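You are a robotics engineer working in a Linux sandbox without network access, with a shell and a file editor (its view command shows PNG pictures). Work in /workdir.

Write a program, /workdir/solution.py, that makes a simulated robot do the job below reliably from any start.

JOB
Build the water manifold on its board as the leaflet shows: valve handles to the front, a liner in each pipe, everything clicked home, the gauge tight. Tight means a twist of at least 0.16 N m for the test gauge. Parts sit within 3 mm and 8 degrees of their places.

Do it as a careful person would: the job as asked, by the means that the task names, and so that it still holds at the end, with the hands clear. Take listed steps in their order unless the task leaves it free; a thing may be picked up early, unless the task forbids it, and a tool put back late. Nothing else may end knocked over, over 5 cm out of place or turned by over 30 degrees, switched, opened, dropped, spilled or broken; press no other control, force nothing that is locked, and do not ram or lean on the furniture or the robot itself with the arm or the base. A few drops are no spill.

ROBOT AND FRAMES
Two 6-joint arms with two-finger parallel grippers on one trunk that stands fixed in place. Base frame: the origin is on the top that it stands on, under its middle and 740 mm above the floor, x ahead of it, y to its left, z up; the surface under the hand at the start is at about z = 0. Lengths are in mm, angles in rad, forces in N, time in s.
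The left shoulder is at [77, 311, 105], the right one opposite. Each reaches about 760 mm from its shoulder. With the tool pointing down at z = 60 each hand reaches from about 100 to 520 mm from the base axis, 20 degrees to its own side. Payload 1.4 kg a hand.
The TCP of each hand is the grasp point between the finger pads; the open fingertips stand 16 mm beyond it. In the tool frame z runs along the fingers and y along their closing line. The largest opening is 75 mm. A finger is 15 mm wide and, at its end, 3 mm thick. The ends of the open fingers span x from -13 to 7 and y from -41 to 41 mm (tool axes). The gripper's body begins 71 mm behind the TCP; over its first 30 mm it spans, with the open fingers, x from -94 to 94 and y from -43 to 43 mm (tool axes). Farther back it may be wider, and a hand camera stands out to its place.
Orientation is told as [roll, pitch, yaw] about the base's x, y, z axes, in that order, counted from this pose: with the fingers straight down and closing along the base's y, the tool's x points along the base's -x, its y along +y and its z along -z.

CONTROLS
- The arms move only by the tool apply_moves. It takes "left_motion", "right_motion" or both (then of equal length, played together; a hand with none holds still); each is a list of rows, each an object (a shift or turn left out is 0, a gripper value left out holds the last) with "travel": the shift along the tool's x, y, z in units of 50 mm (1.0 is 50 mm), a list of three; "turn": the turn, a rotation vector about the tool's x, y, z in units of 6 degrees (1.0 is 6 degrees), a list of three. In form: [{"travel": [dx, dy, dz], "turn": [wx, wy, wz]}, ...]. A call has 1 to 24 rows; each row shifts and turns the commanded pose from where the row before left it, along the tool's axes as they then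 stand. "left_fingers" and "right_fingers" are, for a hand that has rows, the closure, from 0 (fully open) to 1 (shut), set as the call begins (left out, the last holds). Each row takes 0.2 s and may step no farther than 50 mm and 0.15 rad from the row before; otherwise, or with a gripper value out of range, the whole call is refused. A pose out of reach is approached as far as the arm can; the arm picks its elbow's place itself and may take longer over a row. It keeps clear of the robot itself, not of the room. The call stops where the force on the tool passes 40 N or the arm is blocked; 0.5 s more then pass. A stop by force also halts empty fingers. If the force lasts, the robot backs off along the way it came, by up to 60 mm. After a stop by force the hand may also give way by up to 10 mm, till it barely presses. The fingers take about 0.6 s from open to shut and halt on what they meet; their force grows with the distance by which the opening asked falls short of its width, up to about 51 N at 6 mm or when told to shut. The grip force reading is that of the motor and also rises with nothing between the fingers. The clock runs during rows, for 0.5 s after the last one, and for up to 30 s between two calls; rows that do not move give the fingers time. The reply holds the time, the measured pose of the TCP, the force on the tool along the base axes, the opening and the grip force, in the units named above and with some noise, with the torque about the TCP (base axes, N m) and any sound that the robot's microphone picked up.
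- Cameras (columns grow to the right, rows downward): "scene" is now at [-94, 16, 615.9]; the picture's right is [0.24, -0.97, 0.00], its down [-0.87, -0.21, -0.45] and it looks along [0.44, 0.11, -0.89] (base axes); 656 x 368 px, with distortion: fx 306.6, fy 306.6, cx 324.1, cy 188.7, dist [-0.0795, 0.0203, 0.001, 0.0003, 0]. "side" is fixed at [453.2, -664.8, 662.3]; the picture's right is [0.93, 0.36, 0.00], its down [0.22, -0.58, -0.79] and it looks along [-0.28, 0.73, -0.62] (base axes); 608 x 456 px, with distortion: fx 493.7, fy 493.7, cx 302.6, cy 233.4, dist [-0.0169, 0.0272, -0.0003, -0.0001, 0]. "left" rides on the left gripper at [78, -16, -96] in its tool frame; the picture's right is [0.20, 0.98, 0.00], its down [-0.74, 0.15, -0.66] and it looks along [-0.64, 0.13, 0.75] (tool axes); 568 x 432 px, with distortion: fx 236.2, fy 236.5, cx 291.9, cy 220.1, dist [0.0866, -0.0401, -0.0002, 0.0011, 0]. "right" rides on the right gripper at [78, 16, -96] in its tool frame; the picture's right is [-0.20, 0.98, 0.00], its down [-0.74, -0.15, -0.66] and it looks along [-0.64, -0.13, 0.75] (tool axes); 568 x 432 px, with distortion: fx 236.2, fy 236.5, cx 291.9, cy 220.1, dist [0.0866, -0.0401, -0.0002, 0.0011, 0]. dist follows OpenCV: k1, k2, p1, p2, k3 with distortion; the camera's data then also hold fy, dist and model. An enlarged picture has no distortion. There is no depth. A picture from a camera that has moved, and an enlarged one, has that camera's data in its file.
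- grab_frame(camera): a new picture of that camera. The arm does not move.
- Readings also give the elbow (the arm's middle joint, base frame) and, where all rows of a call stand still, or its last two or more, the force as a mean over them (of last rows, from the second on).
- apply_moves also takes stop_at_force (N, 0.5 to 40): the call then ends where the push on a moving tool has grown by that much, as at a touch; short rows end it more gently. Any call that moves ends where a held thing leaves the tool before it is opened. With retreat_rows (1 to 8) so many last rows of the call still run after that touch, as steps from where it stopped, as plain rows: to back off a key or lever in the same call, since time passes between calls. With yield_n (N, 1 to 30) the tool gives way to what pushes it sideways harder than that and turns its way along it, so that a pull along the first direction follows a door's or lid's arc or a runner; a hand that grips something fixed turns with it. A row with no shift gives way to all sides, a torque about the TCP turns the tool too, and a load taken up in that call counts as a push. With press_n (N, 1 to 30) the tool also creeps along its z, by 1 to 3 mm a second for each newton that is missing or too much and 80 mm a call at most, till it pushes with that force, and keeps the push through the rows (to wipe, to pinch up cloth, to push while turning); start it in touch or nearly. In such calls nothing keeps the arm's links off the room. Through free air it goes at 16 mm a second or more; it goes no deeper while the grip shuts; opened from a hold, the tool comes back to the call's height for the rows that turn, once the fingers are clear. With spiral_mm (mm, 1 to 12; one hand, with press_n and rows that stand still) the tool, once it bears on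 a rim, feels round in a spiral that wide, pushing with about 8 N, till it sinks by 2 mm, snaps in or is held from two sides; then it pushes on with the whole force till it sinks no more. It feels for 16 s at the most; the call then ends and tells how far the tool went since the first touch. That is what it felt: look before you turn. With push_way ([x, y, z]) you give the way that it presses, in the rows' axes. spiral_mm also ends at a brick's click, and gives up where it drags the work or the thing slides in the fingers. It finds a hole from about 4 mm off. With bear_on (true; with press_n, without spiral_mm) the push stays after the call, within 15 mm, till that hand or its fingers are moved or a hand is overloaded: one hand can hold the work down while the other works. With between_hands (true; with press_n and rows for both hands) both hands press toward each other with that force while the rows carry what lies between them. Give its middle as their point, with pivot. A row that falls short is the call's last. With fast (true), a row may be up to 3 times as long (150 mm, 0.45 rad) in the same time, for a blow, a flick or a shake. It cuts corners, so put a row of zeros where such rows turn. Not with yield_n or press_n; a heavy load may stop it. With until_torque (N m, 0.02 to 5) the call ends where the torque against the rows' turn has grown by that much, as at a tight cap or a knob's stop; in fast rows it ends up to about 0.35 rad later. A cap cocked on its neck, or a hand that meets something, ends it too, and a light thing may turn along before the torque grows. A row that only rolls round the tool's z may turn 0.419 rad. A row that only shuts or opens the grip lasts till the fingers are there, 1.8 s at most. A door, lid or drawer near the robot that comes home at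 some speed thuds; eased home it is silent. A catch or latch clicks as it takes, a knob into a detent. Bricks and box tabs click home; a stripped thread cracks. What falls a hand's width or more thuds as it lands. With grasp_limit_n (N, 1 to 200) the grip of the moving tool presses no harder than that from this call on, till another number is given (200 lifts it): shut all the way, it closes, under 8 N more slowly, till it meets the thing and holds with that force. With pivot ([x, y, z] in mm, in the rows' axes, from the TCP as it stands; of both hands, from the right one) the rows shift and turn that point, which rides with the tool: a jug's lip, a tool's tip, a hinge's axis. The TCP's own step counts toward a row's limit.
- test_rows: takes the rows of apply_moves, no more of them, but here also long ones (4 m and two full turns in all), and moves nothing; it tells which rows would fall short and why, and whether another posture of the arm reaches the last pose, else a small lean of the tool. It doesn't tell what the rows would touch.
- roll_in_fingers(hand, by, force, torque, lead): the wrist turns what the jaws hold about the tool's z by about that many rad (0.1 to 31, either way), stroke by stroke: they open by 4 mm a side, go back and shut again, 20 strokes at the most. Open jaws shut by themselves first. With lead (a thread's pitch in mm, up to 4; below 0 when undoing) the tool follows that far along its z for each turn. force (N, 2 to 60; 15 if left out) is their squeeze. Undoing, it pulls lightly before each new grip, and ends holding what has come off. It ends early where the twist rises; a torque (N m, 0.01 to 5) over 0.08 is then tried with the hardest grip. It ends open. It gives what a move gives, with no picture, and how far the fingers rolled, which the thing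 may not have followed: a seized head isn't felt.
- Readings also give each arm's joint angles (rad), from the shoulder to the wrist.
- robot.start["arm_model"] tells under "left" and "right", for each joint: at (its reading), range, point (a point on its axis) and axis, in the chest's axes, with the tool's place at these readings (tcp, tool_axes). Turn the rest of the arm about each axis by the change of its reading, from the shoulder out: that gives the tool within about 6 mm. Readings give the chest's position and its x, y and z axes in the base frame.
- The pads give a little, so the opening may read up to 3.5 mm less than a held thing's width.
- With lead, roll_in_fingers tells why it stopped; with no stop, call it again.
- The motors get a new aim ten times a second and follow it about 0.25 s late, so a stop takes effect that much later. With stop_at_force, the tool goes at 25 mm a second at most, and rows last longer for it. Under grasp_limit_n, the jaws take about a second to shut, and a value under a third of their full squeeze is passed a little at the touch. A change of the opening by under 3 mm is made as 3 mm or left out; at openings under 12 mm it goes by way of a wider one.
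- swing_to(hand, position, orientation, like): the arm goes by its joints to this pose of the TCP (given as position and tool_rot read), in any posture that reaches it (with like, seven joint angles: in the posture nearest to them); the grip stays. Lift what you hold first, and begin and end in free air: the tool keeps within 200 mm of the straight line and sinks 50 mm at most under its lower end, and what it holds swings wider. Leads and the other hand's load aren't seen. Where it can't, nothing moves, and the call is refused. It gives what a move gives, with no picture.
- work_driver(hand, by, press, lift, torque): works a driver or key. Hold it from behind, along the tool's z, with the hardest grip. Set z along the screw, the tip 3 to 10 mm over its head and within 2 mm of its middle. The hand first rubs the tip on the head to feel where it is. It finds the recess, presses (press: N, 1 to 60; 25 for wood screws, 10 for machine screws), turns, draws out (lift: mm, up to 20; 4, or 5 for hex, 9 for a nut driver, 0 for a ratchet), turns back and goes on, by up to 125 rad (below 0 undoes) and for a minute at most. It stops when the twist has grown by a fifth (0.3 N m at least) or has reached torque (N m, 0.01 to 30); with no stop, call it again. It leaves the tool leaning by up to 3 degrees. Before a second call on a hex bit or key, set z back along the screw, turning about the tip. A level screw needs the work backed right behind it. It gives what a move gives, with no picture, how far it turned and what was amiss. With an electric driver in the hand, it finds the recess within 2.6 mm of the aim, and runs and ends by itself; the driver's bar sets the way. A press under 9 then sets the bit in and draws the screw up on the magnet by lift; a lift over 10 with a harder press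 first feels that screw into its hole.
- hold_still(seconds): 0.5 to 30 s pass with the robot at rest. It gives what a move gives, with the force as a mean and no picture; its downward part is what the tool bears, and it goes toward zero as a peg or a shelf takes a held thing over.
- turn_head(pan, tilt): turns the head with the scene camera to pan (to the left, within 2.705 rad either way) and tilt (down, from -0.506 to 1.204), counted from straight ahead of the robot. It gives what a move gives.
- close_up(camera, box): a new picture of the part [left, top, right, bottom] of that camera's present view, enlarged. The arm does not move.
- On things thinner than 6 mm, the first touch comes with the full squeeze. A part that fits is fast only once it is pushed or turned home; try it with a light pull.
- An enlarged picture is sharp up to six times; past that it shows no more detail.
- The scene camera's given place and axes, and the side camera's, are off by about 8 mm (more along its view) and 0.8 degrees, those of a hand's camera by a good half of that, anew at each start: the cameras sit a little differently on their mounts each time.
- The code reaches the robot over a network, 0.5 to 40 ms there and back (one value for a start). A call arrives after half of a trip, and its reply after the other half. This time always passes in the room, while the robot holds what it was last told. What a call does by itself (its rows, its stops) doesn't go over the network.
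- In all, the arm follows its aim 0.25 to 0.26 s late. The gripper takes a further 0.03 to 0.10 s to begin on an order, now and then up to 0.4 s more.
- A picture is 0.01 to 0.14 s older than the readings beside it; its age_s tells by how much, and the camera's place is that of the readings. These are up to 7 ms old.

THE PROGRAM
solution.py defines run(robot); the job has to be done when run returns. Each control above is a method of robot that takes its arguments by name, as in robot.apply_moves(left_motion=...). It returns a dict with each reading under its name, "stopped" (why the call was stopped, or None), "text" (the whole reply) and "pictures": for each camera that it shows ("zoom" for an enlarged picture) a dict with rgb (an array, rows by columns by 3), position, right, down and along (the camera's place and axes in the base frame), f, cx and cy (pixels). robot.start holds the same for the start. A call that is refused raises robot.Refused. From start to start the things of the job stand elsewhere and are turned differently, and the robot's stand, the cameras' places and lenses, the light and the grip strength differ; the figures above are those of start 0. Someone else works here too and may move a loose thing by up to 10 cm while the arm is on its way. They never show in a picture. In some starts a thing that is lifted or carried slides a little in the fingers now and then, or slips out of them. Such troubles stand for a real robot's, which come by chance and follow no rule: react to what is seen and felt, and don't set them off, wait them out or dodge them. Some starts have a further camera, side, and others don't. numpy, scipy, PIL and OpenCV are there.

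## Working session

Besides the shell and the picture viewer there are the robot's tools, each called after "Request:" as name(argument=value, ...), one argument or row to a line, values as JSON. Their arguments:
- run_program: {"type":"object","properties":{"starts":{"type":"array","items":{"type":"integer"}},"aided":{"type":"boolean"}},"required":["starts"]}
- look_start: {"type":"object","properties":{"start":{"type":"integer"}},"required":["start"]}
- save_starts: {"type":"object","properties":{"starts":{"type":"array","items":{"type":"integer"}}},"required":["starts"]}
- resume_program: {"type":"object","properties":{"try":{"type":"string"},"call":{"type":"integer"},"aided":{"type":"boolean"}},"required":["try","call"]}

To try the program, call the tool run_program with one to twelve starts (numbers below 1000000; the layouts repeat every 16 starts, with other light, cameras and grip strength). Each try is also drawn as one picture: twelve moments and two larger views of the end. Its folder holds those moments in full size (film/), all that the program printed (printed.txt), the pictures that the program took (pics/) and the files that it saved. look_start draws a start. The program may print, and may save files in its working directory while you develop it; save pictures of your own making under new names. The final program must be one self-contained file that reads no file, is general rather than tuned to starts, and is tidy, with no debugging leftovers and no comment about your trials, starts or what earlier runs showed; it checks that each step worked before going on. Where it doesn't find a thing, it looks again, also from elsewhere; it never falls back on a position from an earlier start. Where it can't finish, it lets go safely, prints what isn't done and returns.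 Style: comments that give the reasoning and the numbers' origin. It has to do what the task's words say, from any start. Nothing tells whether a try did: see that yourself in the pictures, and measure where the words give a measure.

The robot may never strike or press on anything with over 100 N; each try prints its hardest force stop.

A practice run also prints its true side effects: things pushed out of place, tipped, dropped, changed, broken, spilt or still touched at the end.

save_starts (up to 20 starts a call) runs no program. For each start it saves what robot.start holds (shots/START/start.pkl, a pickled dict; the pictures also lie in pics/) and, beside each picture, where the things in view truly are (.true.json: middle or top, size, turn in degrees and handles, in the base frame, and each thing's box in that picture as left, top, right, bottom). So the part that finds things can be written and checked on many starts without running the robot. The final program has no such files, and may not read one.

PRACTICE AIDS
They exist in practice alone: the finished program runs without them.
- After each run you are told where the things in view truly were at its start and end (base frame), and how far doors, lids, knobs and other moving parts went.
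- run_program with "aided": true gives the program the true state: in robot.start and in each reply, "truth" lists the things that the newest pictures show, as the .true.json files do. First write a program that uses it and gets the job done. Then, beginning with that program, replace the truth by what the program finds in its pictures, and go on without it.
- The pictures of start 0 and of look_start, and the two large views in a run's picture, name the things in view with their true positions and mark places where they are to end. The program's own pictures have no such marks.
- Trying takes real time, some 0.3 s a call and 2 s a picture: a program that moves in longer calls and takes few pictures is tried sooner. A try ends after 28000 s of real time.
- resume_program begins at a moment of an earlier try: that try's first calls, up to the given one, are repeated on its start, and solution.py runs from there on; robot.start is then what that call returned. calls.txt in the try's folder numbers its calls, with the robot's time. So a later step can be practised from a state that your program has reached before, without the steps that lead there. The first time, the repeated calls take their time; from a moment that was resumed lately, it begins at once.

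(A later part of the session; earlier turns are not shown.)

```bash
            shape.tube(3, (CRADLE_TOP, PIN_TOP), at=pin)
            shape.ring(3.7, 12, (42.5 * side, 186.2 * end))
    return shape


def bar_shape():
    shape = Shape(3)
    shape.block((-13, 13), (-175, 175), (0, 25))
    shape.patch('brass', (-13, 13), (-175, 175), (25, 25), (2, 14, 1))
    for y in STUB_Y.values():
        shape.tube(7.9, (30, STUB_TOP), at=(0, y))
        shape.ring(7.9, STUB_TOP, (0, y))
        shape.ring(6, STUB_TOP, (0, y))
        shape.paint('black', 2.5 * circle(3) + [0, y, STUB_TOP])
    shape.tube(11.5, (25, PORT_TOP), at=(0, PORT_Y))
    shape.ring(11.5, PORT_TOP, (0, PORT_Y))
    shape.ring(6.7, PORT_TOP, (0, PORT_Y))
    return shape


def clamp_shape():
    shape = Shape(2)
    shape.block((-30, 30), (-12, 12), (0, 15))
    shape.box((-13, 13), (-7, 7), (15, 18))
    shape.patch('black', (-30, 30), (-12, 12), (15, 15), (8, 4, 1))
    for side in (-1, 1):
        shape.ring(3.5, 15, (PIN_X * side, 0))
    return shape


def gauge_shape():
    shape = Shape(2.5)
    shape.tube(6.5, (0, 23.5))
    shape.tube(25, (23.5, 44))
    shape.ring(25, 23.5)
    shape.ring(22.5, 45)
    shape.paint('white', np.vstack([radius * circle(10) + [0, 0, 45] for radius in (8, 15)]))
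    return shape


def holder_shape():
    shape = Shape(3)
    shape.block((-25, 25), (-25, 25), (0, 22))
    return shape


def valve_shape(colour):
    """Its handle points along -x."""
    shape = Shape(1.8)
    shape.tube(12.7, (0, 17), 'brass')
    shape.tube(11.5, (17, 43))
    shape.tube(12.7, (43, 58), 'brass')
    shape.tube(13, (58, 66), colour)
    for radius, z in ((13, 58), (13, 66), (9.3, 66)):
        shape.ring(radius, z)
    shape.paint(colour, 11.2 * circle(10) + [0, 0, 66])
    shape.box((-25, -19), (-7, 7), (20, 60))
    for y in (-7, 7):
        shape.lines((-22, y, 23), (-22, y, 57))
    shape.patch(colour, (-25, -25), (-5, 5), (30, 58), (1, 2, 3))
    shape.patch(colour, (-24, -20), (-5, 5), (60, 60), (1, 3, 1))
    return shape


def pipe_shape(colour):
    shape = Shape(1.8)
    shape.tube(7.9, (0, 84), colour)
    for radius, z in ((7.9, 0), (7.9, 84), (6, 84)):
        shape.ring(radius, z)
    return shape


def liner_shape():
    shape = Shape(1.2)
    shape.tube(5.87, (0, 18.5), 'cream')
    shape.tube(7.6, (18.5, 20))
    for radius, z in ((5.87, 0), (7.6, 20), (4.5, 20)):
        shape.ring(radius, z)
    shape.paint('cream', 6 * circle(8) + [0, 0, 20])
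    return shape


def cap_shape(colour):
    shape = Shape(1.6)
    shape.tube(13, (0, 26.8), colour)
    shape.tube(13, (26.8, 31), top_radius=9.9)
    for radius, z in ((13, 5), (13, 26.8), (9.9, 31)):
        shape.ring(radius, z)
    shape.paint(colour, 6 * circle(8) + [0, 0, 31])
    return shape


def rack_shape(colour, half_width, top):
    shape = Shape(4)
    shape.block((-half_width, half_width), (-97, 97), (0, top))
    for x in (-1, 1):
        shape.patch(colour, (x * (half_width - 4),) * 2, (-97, 97), (top, top), (1, 9, 1))
    return shape


def leaflet_shape():
    """It leans back by 28 degrees from its lower edge; the slices keep its solids close to it."""
    shape = Shape(10)
    slope = spin(1, 28 * DEG)
    corners = carry(slope, np.array([(0, -200, 0), (0, 200, 0), (0, 200, 300), (0, -200, 300.0)]))
    shape.lines(*corners, corners[0])
    shape.paint('white', carry(slope, np.array([(0, y, z) for y in (-196, 196) for z in range(5, 300, 29)], float)))
    shape.paint('white', carry(slope, np.array([(0, y, z) for z in (4, 296) for y in range(-180, 200, 40)], float)))
    for z in range(0, 300, 20):
        shape.solid(carry(slope, np.array([(x, y, z + h) for x in (0, 4) for y in (-200, 200) for h in (0, 20)], float)))
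    return shape


# ---------------------------------------------------------------------------------------------
# The robot's own shape, from the data sheet's outlines and from pictures
# ---------------------------------------------------------------------------------------------

def finger_shape(side):
    """A finger in tool axes, with its pad in the plane y = 0."""
    shape = Shape(2.5)
    # Rows of z, x of the rear edge, and the thickness at the front edge, which lies at x = 6.5.
    stations = ((15, -4.4, 2.6), (1, -17.1, 5.2), (-13, -30, 7.7), (-41, -55.3, 19.5), (-71, -88, 20))
    for pair in zip(stations, stations[1:]):
        shape.solid([(x, side * y, z) for z, rear, thick in pair for x in (rear, 6.5) for y in (0, thick)])
    shape.lines((6.5, 3.1 * side, 13), (6.5, 7.7 * side, -13), (6.5, 19.5 * side, -41))
    shape.lines((-6.2, 0, 13), (-17.1, 0, 1), (-55.3, 2.7 * side, -41))
    shape.lines((-3, 0, 15), (4.5, 0, 15), (4.5, 2.5 * side, 15))
    return shape


def palm_shape():
    """The fingers' rail, the motor behind it and the wrist's housing, in tool axes."""
    shape = Shape(5)
    shape.box((-94, 8), (-58, 58), (-96, -66))
    shape.tube(32, (-195, -96), at=(-44, 0))
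    return shape


def camera_shape(side):
    """The hand camera on its stalk, with room for the play in its mount."""
    shape = Shape(5)
    centre = shift(84, 17 * side, -104) @ spin(2, 0.2 * side) @ spin(1, -0.71)
    shape.solid(carry(centre, np.array([(x, y, z) for x in (-17, 17) for y in (-17, 17) for z in (-17, 17)], float)))
    shape.solid([(x, y0 + y, z0 + z) for x, y0, z0 in ((-20, 0, -125), (80, 17 * side, -104))
                 for y in (-6, 6) for z in (-6, 6)])
    return shape


def link_shape(xs, half_width, zs):
    shape = Shape(5)
    shape.box(xs, (-half_width, half_width), zs)
    return shape


def post_shape(radius, top):
    shape = Shape(5)
    shape.tube(radius, (0, top))
    return shape

E
cat > src/c_kin.py <<'E'

# ---------------------------------------------------------------------------------------------
# Kinematics. Link lengths and ranges are those of robot.start['arm_model'].
# ---------------------------------------------------------------------------------------------

SIDE = {'left': -1, 'right': 1}
JOINT_LOW = np.array([-2.583, -1.536, 0.035, -1.536, 0.035, -2.059])
JOINT_HIGH = np.array([3.019, 2.059, 3.054, 1.536, 3.107, 2.059])
WRIST_TO_TCP = spin(1, np.pi / 2) @ shift(44, 0, 166.3)
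FOREARM, FOREARM_BEND = np.hypot(245, 60), np.arctan2(60, 245)
FINGERS_DOWN = spin(1, np.pi)


def arm_base(hand):
    return shift(60, -300 * SIDE[hand])


def links(hand, q):
    """The frames of the six links and of the tool, for one posture or a stack of them."""
    side = SIDE[hand]
    turret = arm_base(hand) @ spin(2, side * q[..., 0])
    upper = turret @ shift(20, 0, 105) @ spin(1, q[..., 1])
    fore = upper @ shift(0, 0, 264) @ spin(1, q[..., 2] - np.pi / 2)
    wrist = fore @ shift(245, 0, 60) @ spin(1, q[..., 3])
    fork = wrist @ shift(74) @ spin(2, side * (np.pi / 2 - q[..., 4]))
    flange = fork @ spin(0, side * q[..., 5])
    return turret, upper, fore, wrist, fork, flange, flange @ WRIST_TO_TCP


def tool_pose(hand, q):
    return links(hand, q)[-1]


def joint_twists(hand, q):
    """How the tool moves for each joint: six twists about the base's origin, as columns."""
    side, frames = SIDE[hand], links(hand, q)[:6]
    axes = np.array([sign * pose[:3, axis] for pose, axis, sign
                     in zip(frames, (2, 1, 1, 1, 2, 0), (side, 1, 1, 1, -side, side))])
    return np.vstack([np.cross([pose[:3, 3] for pose in frames], axes).T, axes.T])


def jacobian(hand, q, point):
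    """As joint_twists, but about a point that rides with the tool."""
    return twist_map(shift(*-point)) @ joint_twists(hand, q)


def posture(hand, pose):
    """The joint angles for a tool pose or a stack of them, elbow up; NaN beyond the arm's length."""
    side = SIDE[hand]
    flange = inverse(arm_base(hand)) @ pose @ inverse(WRIST_TO_TCP)
    x, y, z = np.moveaxis(flange[..., :3, 3], -1, 0)
    yaw = np.arctan2(y, x)
    rot = spin(2, -yaw) @ flange
    dip = np.arctan2(-rot[..., 2, 0], rot[..., 0, 0])
    dip = wrap(dip - np.pi / 2) + np.pi / 2
    out, up = np.hypot(x, y) - 20 - 74 * np.cos(dip), z - 105 + 74 * np.sin(dip)
    cosine = (out ** 2 + up ** 2 - 264 ** 2 - FOREARM ** 2) / (2 * 264 * FOREARM)
    bend = np.arccos(np.where(abs(cosine) <= 1, cosine, np.nan))
    shoulder = np.arctan2(out, up) - np.arctan2(FOREARM * np.sin(bend), 264 + FOREARM * cosine)
    elbow = bend + FOREARM_BEND
    return np.stack([side * yaw, shoulder, elbow, dip + np.pi / 2 - shoulder - elbow,
                     np.pi / 2 - side * np.arcsin(np.clip(rot[..., 1, 0], -1, 1)),
                     side * np.arctan2(-rot[..., 1, 2], rot[..., 1, 1])], -1)


def joint_room(q):
    """How far a posture is from the nearest joint limit or from the stretched elbow."""
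    room = np.minimum(np.minimum(q - JOINT_LOW, JOINT_HIGH - q).min(-1), (q[..., 2] - FOREARM_BEND) / 3)
    return np.nan_to_num(room, nan=-1.0)


def weight_torques(hand, q):
    """The joints' load (N m) from about 1 kg each at the elbow, the wrist and the palm."""
    frames, twists = links(hand, q), joint_twists(hand, q)
    torques = np.zeros(6)
    for joints, point in ((2, frames[2][:3, 3]), (3, frames[3][:3, 3]), (6, (frames[6] @ shift(-44, 0, -100))[:3, 3])):
        torques[:joints] -= 0.01 * (twist_map(shift(*-point)) @ twists)[2, :joints]
    return torques


def read_posture(reply, hand):
    """The posture from the tool's reading, which has finer steps than the joints' own."""
    roll, pitch, yaw = reply[hand + '_tool_rot']
    pose = shift(*reply[hand + '_position']) @ spin(2, yaw) @ spin(1, pitch) @ spin(0, roll) @ FINGERS_DOWN
    fine, coarse = posture(hand, pose), np.delete(reply[hand + '_joint angles'], 2)
    return fine if np.all(abs(fine - coarse) < 0.02) else coarse

E
cat > src/d_see.py <<'E'

# ---------------------------------------------------------------------------------------------
# Pictures
# ---------------------------------------------------------------------------------------------

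class View:
    """A picture with its lens, and the maps that the models are matched against."""
    TURNS = 8   # edge directions told apart

    def __init__(self, camera, picture, table_colour):
        self.camera = camera
        self.focal = np.array([picture['f'], picture.get('fy', picture['f'])])
        self.centre = np.array([picture['cx'], picture['cy']])
        self.bend = np.array(picture.get('dist', np.zeros(5)), float)
        self.size = np.array(picture['rgb'].shape[1::-1])
        self.rgb = cv2.GaussianBlur(picture['rgb'].astype(np.float32), (0, 0), 0.7) / np.float32(table_colour)
        # On this scale an edge is about as strong in a shadow as in the light.
        self.tone = np.float32(100) * np.log(self.rgb + np.float32(0.5))
        self.maps = {}

    def pixels(self, points):
        """Where points given in the camera's axes show, by OpenCV's lens model."""
        depth = np.maximum(points[..., 2], 5.0)
        a, b = points[..., 0] / depth, points[..., 1] / depth
        k1, k2, p1, p2, k3 = self.bend
        if k1:
            rr = np.minimum(a * a + b * b, 2.6)     # the polynomial folds back beyond the corners
            radial = 1 + rr * (k1 + rr * (k2 + rr * k3))
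            a, b = (a * radial + 2 * p1 * a * b + p2 * (rr + 2 * a * a),
                    b * radial + 2 * p2 * a * b + p1 * (rr + 2 * b * b))
        return np.stack([a, b], -1) * self.focal + self.centre

    def shows(self, points, border=4):
        pixels = self.pixels(points)
        return (points[..., 2] > 20) & np.all((pixels > border) & (pixels < self.size - 1 - border), -1)

    def look_up(self, maps, layer, pixels):
        """Values of a stack of maps at these pixels; nothing outside the picture."""
        u, v = np.rint(pixels[..., 0]).astype(int), np.rint(pixels[..., 1]).astype(int)
        inside = (u >= 0) & (v >= 0) & (u < self.size[0]) & (v < self.size[1])
        return maps[layer, v * inside, u * inside] * inside

    def colour_maps(self, blur):
        """For each colour, how well the pixels fit its ranges, from 0 to 1."""
        if 'colour' not in self.maps:
            hue, saturation, value = cv2.split(cv2.cvtColor(self.rgb, cv2.COLOR_RGB2HSV))
            hue[hue > 300] -= 360
            self.maps['colour'] = [
                within(saturation, saturations, 0.08) * within(value, values, 0.15)
                * (within(hue, hues, 4) if hues else 1) for hues, saturations, values in COLOURS.values()]
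        if ('colour', blur) not in self.maps:
            self.maps['colour', blur] = np.array([cv2.GaussianBlur(m, (0, 0), blur / 2) for m in self.maps['colour']])
        return self.maps['colour', blur]

    def edge_maps(self, blur):
        """For each direction, the nearness to an edge, less what clutter there gives by chance."""
        if 'edge' not in self.maps:
            smooth = cv2.GaussianBlur(self.tone, (0, 0), 0.7)
            du, dv = (cv2.Sobel(smooth, cv2.CV_32F, *order) for order in ((1, 0), (0, 1)))
            channel = (du * du + dv * dv).argmax(2)[..., None]
            du, dv = (np.take_along_axis(d, channel, 2)[..., 0] for d in (du, dv))
            found = cv2.Canny((8 * du).astype(np.int16), (8 * dv).astype(np.int16), 70, 130, L2gradient=True) > 0
            turn = np.arctan2(dv, du) * self.TURNS / np.pi
            self.maps['edge'] = [
                cv2.distanceTransform(np.uint8(~found | (abs((turn - i + 4) % self.TURNS - 4) > 0.9)), cv2.DIST_L2, 3)
                for i in range(self.TURNS)]
        if ('edge', blur) not in self.maps:
            near = [np.exp(-0.5 * (np.minimum(d, 5 * blur) / blur) ** 2) for d in self.maps['edge']]
            self.maps['edge', blur] = np.array([m - 0.7 * cv2.blur(m, (int(8 * blur) | 1,) * 2) for m in near])
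        return self.maps['edge', blur]

    def score(self, pixels, normals, spots, colours, blur):
        """How well edge samples and colour spots lie, for each of a stack of guesses."""
        blur = 2 ** int(np.clip(round(np.log2(blur)), 0, 4))
        turn = np.rint(np.arctan2(normals[..., 1], normals[..., 0]) * self.TURNS / np.pi).astype(int) % self.TURNS
        total = self.look_up(self.edge_maps(blur), turn, pixels).sum(-1) / max(1, pixels.shape[-2])
        if len(colours):
            total = total + 0.5 * self.look_up(self.colour_maps(blur), colours, spots).mean(-1)
        return total

    def edges_across(self, pixels, normals, reach):
        """Offsets and strengths of the three best edges across each sample, within reach."""
        steps = np.arange(-np.ceil(reach) - 2, np.ceil(reach) + 2.1, 0.5)
        across = pixels[:, None] + steps[:, None] * normals[:, None]
        profile = 0
        for aside in (-1.2, 0, 1.2):
            at = (across + aside * normals[:, None, ::-1] * [1, -1]).astype(np.float32)
            profile = profile + cv2.remap(self.tone, at, None, cv2.INTER_LINEAR, borderMode=cv2.BORDER_REPLICATE) / 3
        slope = length(profile[:, 4:] - profile[:, :-4])
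        before, here, after = slope[:, :-2], slope[:, 1:-1], slope[:, 2:]
        strength = np.where((here > before) & (here >= after) & (here > 4.5), here, 0)
        offset = steps[3:-3] + 0.25 * (before - after) / np.minimum(before - 2 * here + after, -1e-6)
        best = np.argsort(-strength, axis=1)[:, :3]
        return np.take_along_axis(offset, best, 1), np.take_along_axis(strength, best, 1)


def within(values, limits, soft):
    return np.clip(np.minimum(values - limits[0], limits[1] - values) / soft + 1, 0, 1)


class Samples:
    """What should show of some things in a view, and how it moves with the filter's errors."""

    def __init__(self, world, view, names, state):
        frames = world.frames(state)
        camera, camera_moves = frames[view.camera + ' camera']
        to_camera, eye = inverse(camera), camera[:3, 3]
        points, directions, tags, owners = [], [], [], []
        for i, name in enumerate(names):
            pose = frames[name][0]
            edges, spots = world.things[name].shape.seen_from((inverse(pose) @ camera)[:3, 3])
            points.append(carry(pose, np.vstack([edges[:, :3], spots[:, :3]])))
            directions.append(np.vstack([edges[:, 3:6] @ pose[:3, :3].T, 0 * spots[:, :3]]))
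            tags.append(np.r_[edges[:, 6] + 1000 * i, -1 - spots[:, 3]])
            owners.append(np.full(len(tags[-1]), i))
        points, directions, tags, owners = (np.concatenate(a) for a in (points, directions, tags, owners))
        self.possible = np.bincount(owners[tags >= 0], minlength=len(names))
        keep = np.flatnonzero(view.shows(carry(to_camera, points)))
        for name, shape, pose, grow in world.screens(frames):
            other = keep[owners[keep] != (names.index(name) if name in names else -1)]
            hidden = shape.hides((inverse(pose) @ camera)[:3, 3], carry(inverse(pose), points[other]), grow)
            keep = np.setdiff1d(keep, other[hidden])
        points, directions, tags, owners = points[keep], directions[keep], tags[keep].astype(int), owners[keep]

        local = carry(to_camera, points)
        pixels = view.pixels(local)
        slope = np.stack([(view.pixels(local + 0.01 * axis) - pixels) / 0.01 for axis in camera[:3, :3]], -1)
        per_twist = np.concatenate([slope, np.cross(points[:, None], slope)], -1)
        moves = np.zeros((len(points), 2, len(state)))
        for i, name in enumerate(names):
            moves[owners == i] = per_twist[owners == i] @ (frames[name][1] - camera_moves)
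        along = (slope @ directions[..., None])[..., 0]
        scale = view.focal[0] / length(points - eye)
        edge, spot = (tags >= 0) & (length(along) > 0.15 * scale), tags < 0
        self.pixels, self.moves, self.scale = pixels[edge], moves[edge], scale[edge]
        self.normals = unit(along[edge])[:, ::-1] * [-1, 1]
        self.edge, self.owner = tags[edge], owners[edge]
        self.spots, self.spot_moves = pixels[spot], moves[spot]
        self.colours, self.spot_owner = -1 - tags[spot], owners[spot]


# ---------------------------------------------------------------------------------------------
# The world: one Kalman filter over the arms' errors, the cameras' mounts and the things' poses
# ---------------------------------------------------------------------------------------------

class Thing:
    def __init__(self, shape, slot):
        self.shape, self.slot = shape, slot
        self.parent = None          # 'table', a hand or another thing; None while not found
        self.pose = np.eye(4)       # in the parent's frame


class World:
    # An arm's errors per joint: a fixed offset, a bending under the arm's weight (rad per N m),
    # and a rest that changes as the arm moves. Together they span the 2 to 6 degrees given.
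    OFFSET = np.array([0.03, 0.03, 0.03, 0.03, 0.03, 0.03])
    BENDING = np.array([0.0, 0.003, 0.005, 0.015, 0.015, 0.015])
    DRIFT = np.array([0.004, 0.004, 0.004, 0.006, 0.006, 0.006])
    HAND_MOUNT = (4, 2.5, 4, 0.008, 0.008, 0.008)
    HEAD_MOUNT = (8, 8, 12, 0.014, 0.014, 0.014)

    def __init__(self):
        self.state, self.cover = np.zeros(0), np.zeros((0, 0))
        self.things, self.slots = {}, {}
        self.q, self.opening = {}, {}
        self.head = np.eye(4)
        self.random = np.random.default_rng(0)
        self.slots['scene camera'] = self.add_errors(self.HEAD_MOUNT)
        for hand, side in SIDE.items():
            self.slots[hand] = self.add_errors(np.r_[self.OFFSET, self.BENDING, self.DRIFT])
            self.slots[hand + ' camera'] = self.add_errors(self.HAND_MOUNT)
            for sign in (-1, 1):
                self.things[f'{hand} finger {sign}'] = Thing(finger_shape(sign), None)
        self.body = {hand: [(1, link_shape((-35, 35), 38, (-30, 295))), (2, link_shape((-40, 280), 38, (-10, 95))),
                            (3, link_shape((-35, 100), 38, (-35, 35))), (3, link_shape((42, 106), 32, (30, 100))),
                            (6, palm_shape()), (6, camera_shape(side)), (0, post_shape(52, 140))]
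                     for hand, side in SIDE.items()}

    def add_errors(self, spread):
        n = len(self.state)
        self.state = np.r_[self.state, np.zeros(len(spread))]
        self.cover = np.pad(self.cover, (0, len(spread)))
        self.cover[n:, n:] = np.diag(np.square(spread))
        return slice(n, len(self.state))

    def add(self, name, shape):
        self.things[name] = Thing(shape, self.add_errors(np.zeros(6)))

    def put(self, name, parent, pose, spread):
        """Sets a thing anew, with the doubt along and about its own axes."""
        thing = self.things[name]
        thing.parent, thing.pose = parent, pose
        self.state[thing.slot] = self.cover[thing.slot] = self.cover[:, thing.slot] = 0
        self.doubt(thing.slot, spread)

    def doubt(self, slot, spread):
        self.cover[slot, slot] += np.diag(np.square(spread))

    def note(self, reply):
        """Takes in the arms' readings. The drift is forgotten over about half a radian of travel."""
        for hand in SIDE:
            q = read_posture(reply, hand)
            travel = length(q - self.q.get(hand, q))
            if hand not in self.q or travel > 0.004:    # less than that is the readings' noise
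                self.q[hand] = q
                keep, drift = np.exp(-travel / 0.5), slice(self.slots[hand].stop - 6, self.slots[hand].stop)
                self.state[drift] *= keep
                self.cover[drift] *= keep
                self.cover[:, drift] *= keep
                self.doubt(drift, self.DRIFT * np.sqrt(1 - keep ** 2))
            self.opening[hand] = reply[hand + '_gripper_width']
            for sign in (-1, 1):
                finger = self.things[f'{hand} finger {sign}']
                finger.parent, finger.pose = hand, shift(y=sign * self.opening[hand] / 2)

    def error_map(self, hand, q):
        """True less read joint angles, per unit of each of the arm's errors."""
        return np.hstack([np.eye(6), np.diag(weight_torques(hand, q)), np.eye(6)])

    def true_posture(self, hand, q=None):
        q = self.q[hand] if q is None else q
        return q + self.error_map(hand, q) @ self.state[self.slots[hand]]

    def read_for(self, hand, true):
        """The reading at which the arm truly has this posture."""
        q = true
        for _ in range(2):
            q = q + true - self.true_posture(hand, q)
        return q

    def frames(self, state=None):
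        """For each hand, camera and found thing: its pose, and its twist per unit of each error."""
        state = self.state if state is None else state
        frames = {'table': (np.eye(4), np.zeros((6, len(state))))}

        def hang(name, parent, pose, slot):
            pose, moves = frames[parent][0] @ pose, frames[parent][1].copy()
            if slot:
                pose = pose @ nudge(state[slot])
                moves[:, slot] += twist_map(pose)
            frames[name] = pose, moves

        hang('scene camera', 'table', self.head, self.slots['scene camera'])
        for hand, side in SIDE.items():
            errors = self.error_map(hand, self.q[hand])
            q = self.q[hand] + errors @ state[self.slots[hand]]
            frames[hand] = tool_pose(hand, q), np.zeros((6, len(state)))
            frames[hand][1][:, self.slots[hand]] = joint_twists(hand, q) @ errors
            mount = shift(78, 16.3 * side, -96.3) @ spin(2, 0.2044 * side) @ spin(1, -0.7152) @ spin(2, np.pi / 2)
            hang(hand + ' camera', hand, mount, self.slots[hand + ' camera'])
        waiting = [name for name, thing in self.things.items() if thing.parent]
        for name in waiting:
            thing = self.things[name]
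            if thing.parent in frames:
                hang(name, thing.parent, thing.pose, thing.slot)
            elif thing.parent in waiting:
                waiting.append(name)
        return frames

    def pose(self, name):
        return self.frames()[name][0]

    def spread(self, name, other, point):
        """Standard deviations of one frame against another, at a point, in base axes."""
        frames = self.frames()
        moves = twist_map(shift(*-point)) @ (frames[name][1] - frames[other][1])
        return np.sqrt(np.maximum(np.diag(moves @ self.cover @ moves.T), 0))

    def screens(self, frames):
        """All that may hide something: name, shape, pose and a margin for its uncertain outline."""
        for name, thing in self.things.items():
            if name in frames:
                yield name, thing.shape, frames[name][0], -0.15 if thing.slot else 0.7
        for hand in SIDE:
            poses = links(hand, self.true_posture(hand))
            for link, shape in self.body[hand]:
                if shape is not self.body[hand][5][1]:
                    yield hand, shape, poses[link], 2.0

    def root(self):
        """A matrix whose columns are independent errors of one standard deviation each."""
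        scale = np.sqrt(np.maximum(np.diag(self.cover), 1e-18))
        values, vectors = np.linalg.eigh(self.cover / np.outer(scale, scale))
        keep = values > 1e-9
        return scale[:, None] * vectors[:, keep] * np.sqrt(values[keep])

    def rough_fit(self, view, samples, root):
        """Searches the errors that move the picture most, by breeding the best guesses."""
        few = self.random.permutation(len(samples.pixels))[:160]
        some = self.random.permutation(len(samples.spots))[:70]
        moves, spot_moves = samples.moves[few] @ root, samples.spot_moves[some] @ root
        _, sway, ways = np.linalg.svd(moves.reshape(-1, root.shape[1]) / np.sqrt(len(few)), full_matrices=False)
        ways, sway = ways[sway > 0.7][:8], sway[sway > 0.7][:8]
        if not len(sway) or sway[0] < 1.5:
            return np.zeros(root.shape[1])
        moves, spot_moves = moves @ ways.T, spot_moves @ ways.T
        blur = np.clip(sway[0] / 3, 2, 12)
        guesses = 1.3 * self.random.normal(size=(2500, len(sway)))
        guesses[0] = 0
        while True:
            score = view.score(samples.pixels[few] + np.tensordot(guesses, moves, (1, 2)), samples.normals[few],
                               samples.spots[some] + np.tensordot(guesses, spot_moves, (1, 2)), samples.colours[some], blur)
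            best = guesses[np.argsort(0.004 * np.sum(guesses ** 2, 1) - score)[:40]]
            if blur < 1.2:
                return best[0] @ ways
            jitter = self.random.normal(size=(600, len(sway))) * np.minimum(0.6, 0.5 * blur / sway)
            guesses = np.vstack([best, np.tile(best, (15, 1)) + jitter])
            blur *= 0.75

    def fit(self, view, names):
        """Matches these things' edges in a view, without changing the filter."""
        root = self.root()
        samples = Samples(self, view, names, self.state)
        if len(samples.pixels) < 10:
            return Match(names)
        errors = self.rough_fit(view, samples, root)
        for reach in (5, 3.5, 2.5, 2):
            samples = Samples(self, view, names, self.state + root @ errors)
            if len(samples.pixels) < 10:
                return Match(names)
            # Pixel noise plus the models' own error; samples of one edge share the latter.
            noise = np.hypot(0.35, 0.12 * samples.scale)
            shared = np.sqrt(np.maximum(1, np.bincount(samples.edge)[samples.edge] / 2))
            offsets, strengths = view.edges_across(samples.pixels, samples.normals, reach * max(1, noise.mean()))
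            rows = np.einsum('ni,nij->nj', samples.normals, samples.moves) @ root
            step = np.zeros(len(errors))
            for width in np.array([1.2, 0.9, 0.7]) * reach:
                misses = (offsets - (rows @ step)[:, None]) / (width * noise[:, None])
                trust = np.minimum(strengths / 12, 1) / (1 + misses ** 2) ** 2
                pick = np.arange(len(trust)), trust.argmax(1)
                weights = trust[pick] / noise ** 2 / shared
                normal = rows.T @ (rows * weights[:, None]) + np.eye(len(errors))
                step = np.linalg.solve(normal, rows.T @ (weights * offsets[pick]) - errors)
            errors = errors + step
        match = Match(names)
        match.state, match.cover = self.state + root @ errors, root @ np.linalg.solve(normal, root.T)
        match.strain = length(errors)
        misses = offsets[pick] - rows @ step
        hit = (strengths[pick] > 0) & (abs(misses) < 2.2 * noise)
        tint = view.look_up(view.colour_maps(1), samples.colours, samples.spots)
        for i, name in enumerate(names):
            edges, spots = samples.owner == i, samples.spot_owner == i
            match.shown[name] = edges.sum() / max(1, samples.possible[i])
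            match.edges[name] = hit[edges].sum() / (edges.sum() + 2)
            match.colour[name] = (tint[spots].sum() + 0.5) / (spots.sum() + 1)
        match.samples, match.hit, match.misses = samples, hit, misses
        return match

    def accept(self, match):
        self.state, self.cover = match.state, match.cover


class Match:
    """The outcome of a fit: for each thing the shares of it in view, of edges met and of right colour."""

    def __init__(self, names):
        self.shown, self.edges, self.colour = (dict.fromkeys(names, 0.0) for _ in range(3))
        self.state = self.cover = None
        self.strain = 0.0   # how far the fit moved the filter, in standard deviations

E
cat > dev/lib.py <<'E'
import glob,pickle,json,time,sys,os
for _f in sorted(glob.glob('/workdir/src/*.py')): exec(compile(open(_f).read(),_f,'exec'))
np.set_printoptions(precision=3,suppress=True,linewidth=170)
def draw(view,rgb,samples,hit=None,sc=1.6,extra=None):
    m=cv2.resize(np.ascontiguousarray(rgb[:,:,::-1]),None,fx=sc,fy=sc,interpolation=cv2.INTER_CUBIC)
    def dot(p,c,r=14):
        if abs(p).max()<5000: cv2.circle(m,tuple(int(a) for a in ((p+.5)*sc-.5)*16),r,c,-1,cv2.LINE_AA,4)
    if samples is not None:
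        for i,p in enumerate(samples.pixels): dot(p,(0,255,0) if hit is None or hit[i] else (255,0,255))
    if extra is not None:
        for p in extra: dot(p,(255,255,0))
    return m
def head_pose(pic):
    A=np.array([pic['right'],pic['down'],pic['along']],float); u,_,v=np.linalg.svd(A); T=shift(*pic['position']); T[:3,:3]=(u@v).T; return T
def truth(s):
    T={}
    for f in sorted(glob.glob(f'/workdir/shots/{s}/pics/*.true.json')):
        for t in json.load(open(f))['things']: T[(t['name'],tuple(t['centre']))]=t
    return list(T.values())
def mont(ims,cols,name,w=None):
    w=w or ims[0].shape[1]; ims=[cv2.resize(m,(w,int(w*m.shape[0]/m.shape[1])),interpolation=cv2.INTER_AREA) for m in ims]; rows=[]
    for i in range(0,len(ims),cols):
        r=ims[i:i+cols]; H=max(m.shape[0] for m in r)
        rows.append(np.hstack([np.pad(m,((0,H-m.shape[0]),(0,0),(0,0))) for m in r]+[np.zeros((H,w,3),np.uint8)]*(cols-len(r))))
    cv2.imwrite(name,np.vstack(rows))
E
cat > dev/t1.py <<'E'
exec(open('/workdir/dev/lib.py').read())
d=pickle.load(open('shots/0/start.pkl','rb'))
w=World(); w.note(d)
for h in SIDE:
    print(w.q[h], d[h+'_joint angles']); print(as_six(inverse(head_pose(d['pictures'][h]))@w.pose(h+' camera')))
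tc={c:np.median(d['pictures'][c]['rgb'].reshape(-1,3),0) for c in d['pictures']}; print(tc)
w.add('board',board_shape()); w.add('bar',bar_shape())
w.put('board','table',shift(255,145),(1,1,0,0,0,.01)); w.put('bar','table',shift(364,159)@spin(2,-3*DEG),(1,1,0,0,0,.01))
ims=[]
def go(cam,pic,names,show=True):
    t=time.time(); v=View(cam,pic,tc[cam]); m=w.fit(v,names)
    if m.state is None: print(cam,'none'); return
    print(cam,{n:np.round([m.shown[n],m.edges[n],m.colour[n]],2).tolist() for n in names},round(m.strain,1),round(time.time()-t,2)); w.accept(m)
    if show: ims.append(draw(v,pic['rgb'],m.samples,m.hit))
for h in SIDE: go(h,d['pictures'][h],[f'{h} finger {s}' for s in(-1,1)],h=='left'); print(w.state[w.slots[h+' camera']])
w.head=head_pose(d['pictures']['scene']); go('scene',d['pictures']['scene'],['board','bar'])
P=pickle.load(open('runs/005_start0/pics.pkl','rb'))
for k,(pic,r) in P.items():
    if k[:4] in('left','righ'):
        w.note(r); go(k[:-1],pic,['board','bar'],k in('left0','left3','right0','right4'))
for h in SIDE: print(w.state[w.slots[h]].reshape(-1,6))
mont(ims,2,'view/m.png',900)
E
python3 dev/t1.py
```

```text
[-0.579  0.124  1.788  1.238  1.576 -0.581] [-0.579, 0.124, 0.0, 1.787, 1.239, 1.578, -0.579]
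[ 0.274  0.286  1.066 -0.    -0.002 -0.   ]
[0.007 0.453 1.283 1.43  1.566 0.005] [0.007, 0.452, 0.0, 1.285, 1.429, 1.566, 0.005]
[-0.423  0.213 -0.115  0.    -0.001 -0.   ]
{'scene': array([99., 96., 89.]), 'right': array([111., 102.,  94.]), 'left': array([70., 64., 57.]), 'side': array([89., 83., 77.])}
left {'left finger -1': [1.0, 0.94, 0.5], 'left finger 1': [1.0, 0.94, 0.5]} 0.8 0.14
[-1.668 -0.35  -2.095  0.003  0.001 -0.003]
right {'right finger -1': [1.0, 0.94, 0.5], 'right finger 1': [1.0, 0.76, 0.5]} 2.0 0.1
[ 4.211 -3.173 -1.734  0.003  0.004 -0.007]
scene {'board': [1.0, 0.8, 0.97], 'bar': [1.0, 0.65, 0.81]} 3.1 0.14
left {'board': [0.51, 0.52, 0.93], 'bar': [0.69, 0.62, 0.95]} 3.8 0.22
left {'board': [0.79, 0.5, 0.99], 'bar': [0.74, 0.56, 0.98]} 4.0 0.13
left {'board': [0.48, 0.46, 0.93], 'bar': [0.87, 0.49, 0.85]} 5.2 0.13
left {'board': [0.24, 0.64, 0.94], 'bar': [1.0, 0.45, 0.95]} 3.0 0.14
left {'board': [0.1, 0.46, 0.64], 'bar': [0.53, 0.47, 0.94]} 1.6 0.11
left {'board': [0.55, 0.39, 0.98], 'bar': [0.98, 0.49, 0.8]} 2.7 0.12
left {'board': [0.64, 0.33, 0.97], 'bar': [0.88, 0.52, 0.63]} 3.1 0.13
left {'board': [0.42, 0.46, 0.95], 'bar': [0.46, 0.6, 0.97]} 3.8 0.11
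right {'board': [0.38, 0.81, 0.95], 'bar': [0.53, 0.56, 0.86]} 1.0 0.16
right {'board': [0.71, 0.49, 0.97], 'bar': [0.75, 0.45, 0.9]} 6.1 0.12
right {'board': [0.24, 0.38, 0.97], 'bar': [1.0, 0.51, 0.86]} 3.7 0.12
right {'board': [0.1, 0.27, 0.92], 'bar': [0.57, 0.53, 0.92]} 1.8 0.11
right {'board': [0.08, 0.16, 0.9], 'bar': [1.0, 0.5, 0.92]} 2.0 0.11
right {'board': [0.66, 0.36, 0.97], 'bar': [0.89, 0.42, 0.83]} 2.5 0.13
right {'board': [0.28, 0.62, 0.88], 'bar': [0.35, 0.59, 0.9]} 2.3 0.11
[[-0.015 -0.006 -0.002  0.012  0.014  0.013]
 [ 0.     0.003  0.004  0.035 -0.013 -0.   ]
 [ 0.     0.    -0.    -0.001 -0.     0.   ]]
[[-0.008 -0.01   0.007 -0.011 -0.002  0.015]
 [ 0.     0.     0.005  0.01   0.018  0.   ]
 [-0.003  0.    -0.003  0.003  0.001  0.008]]
```

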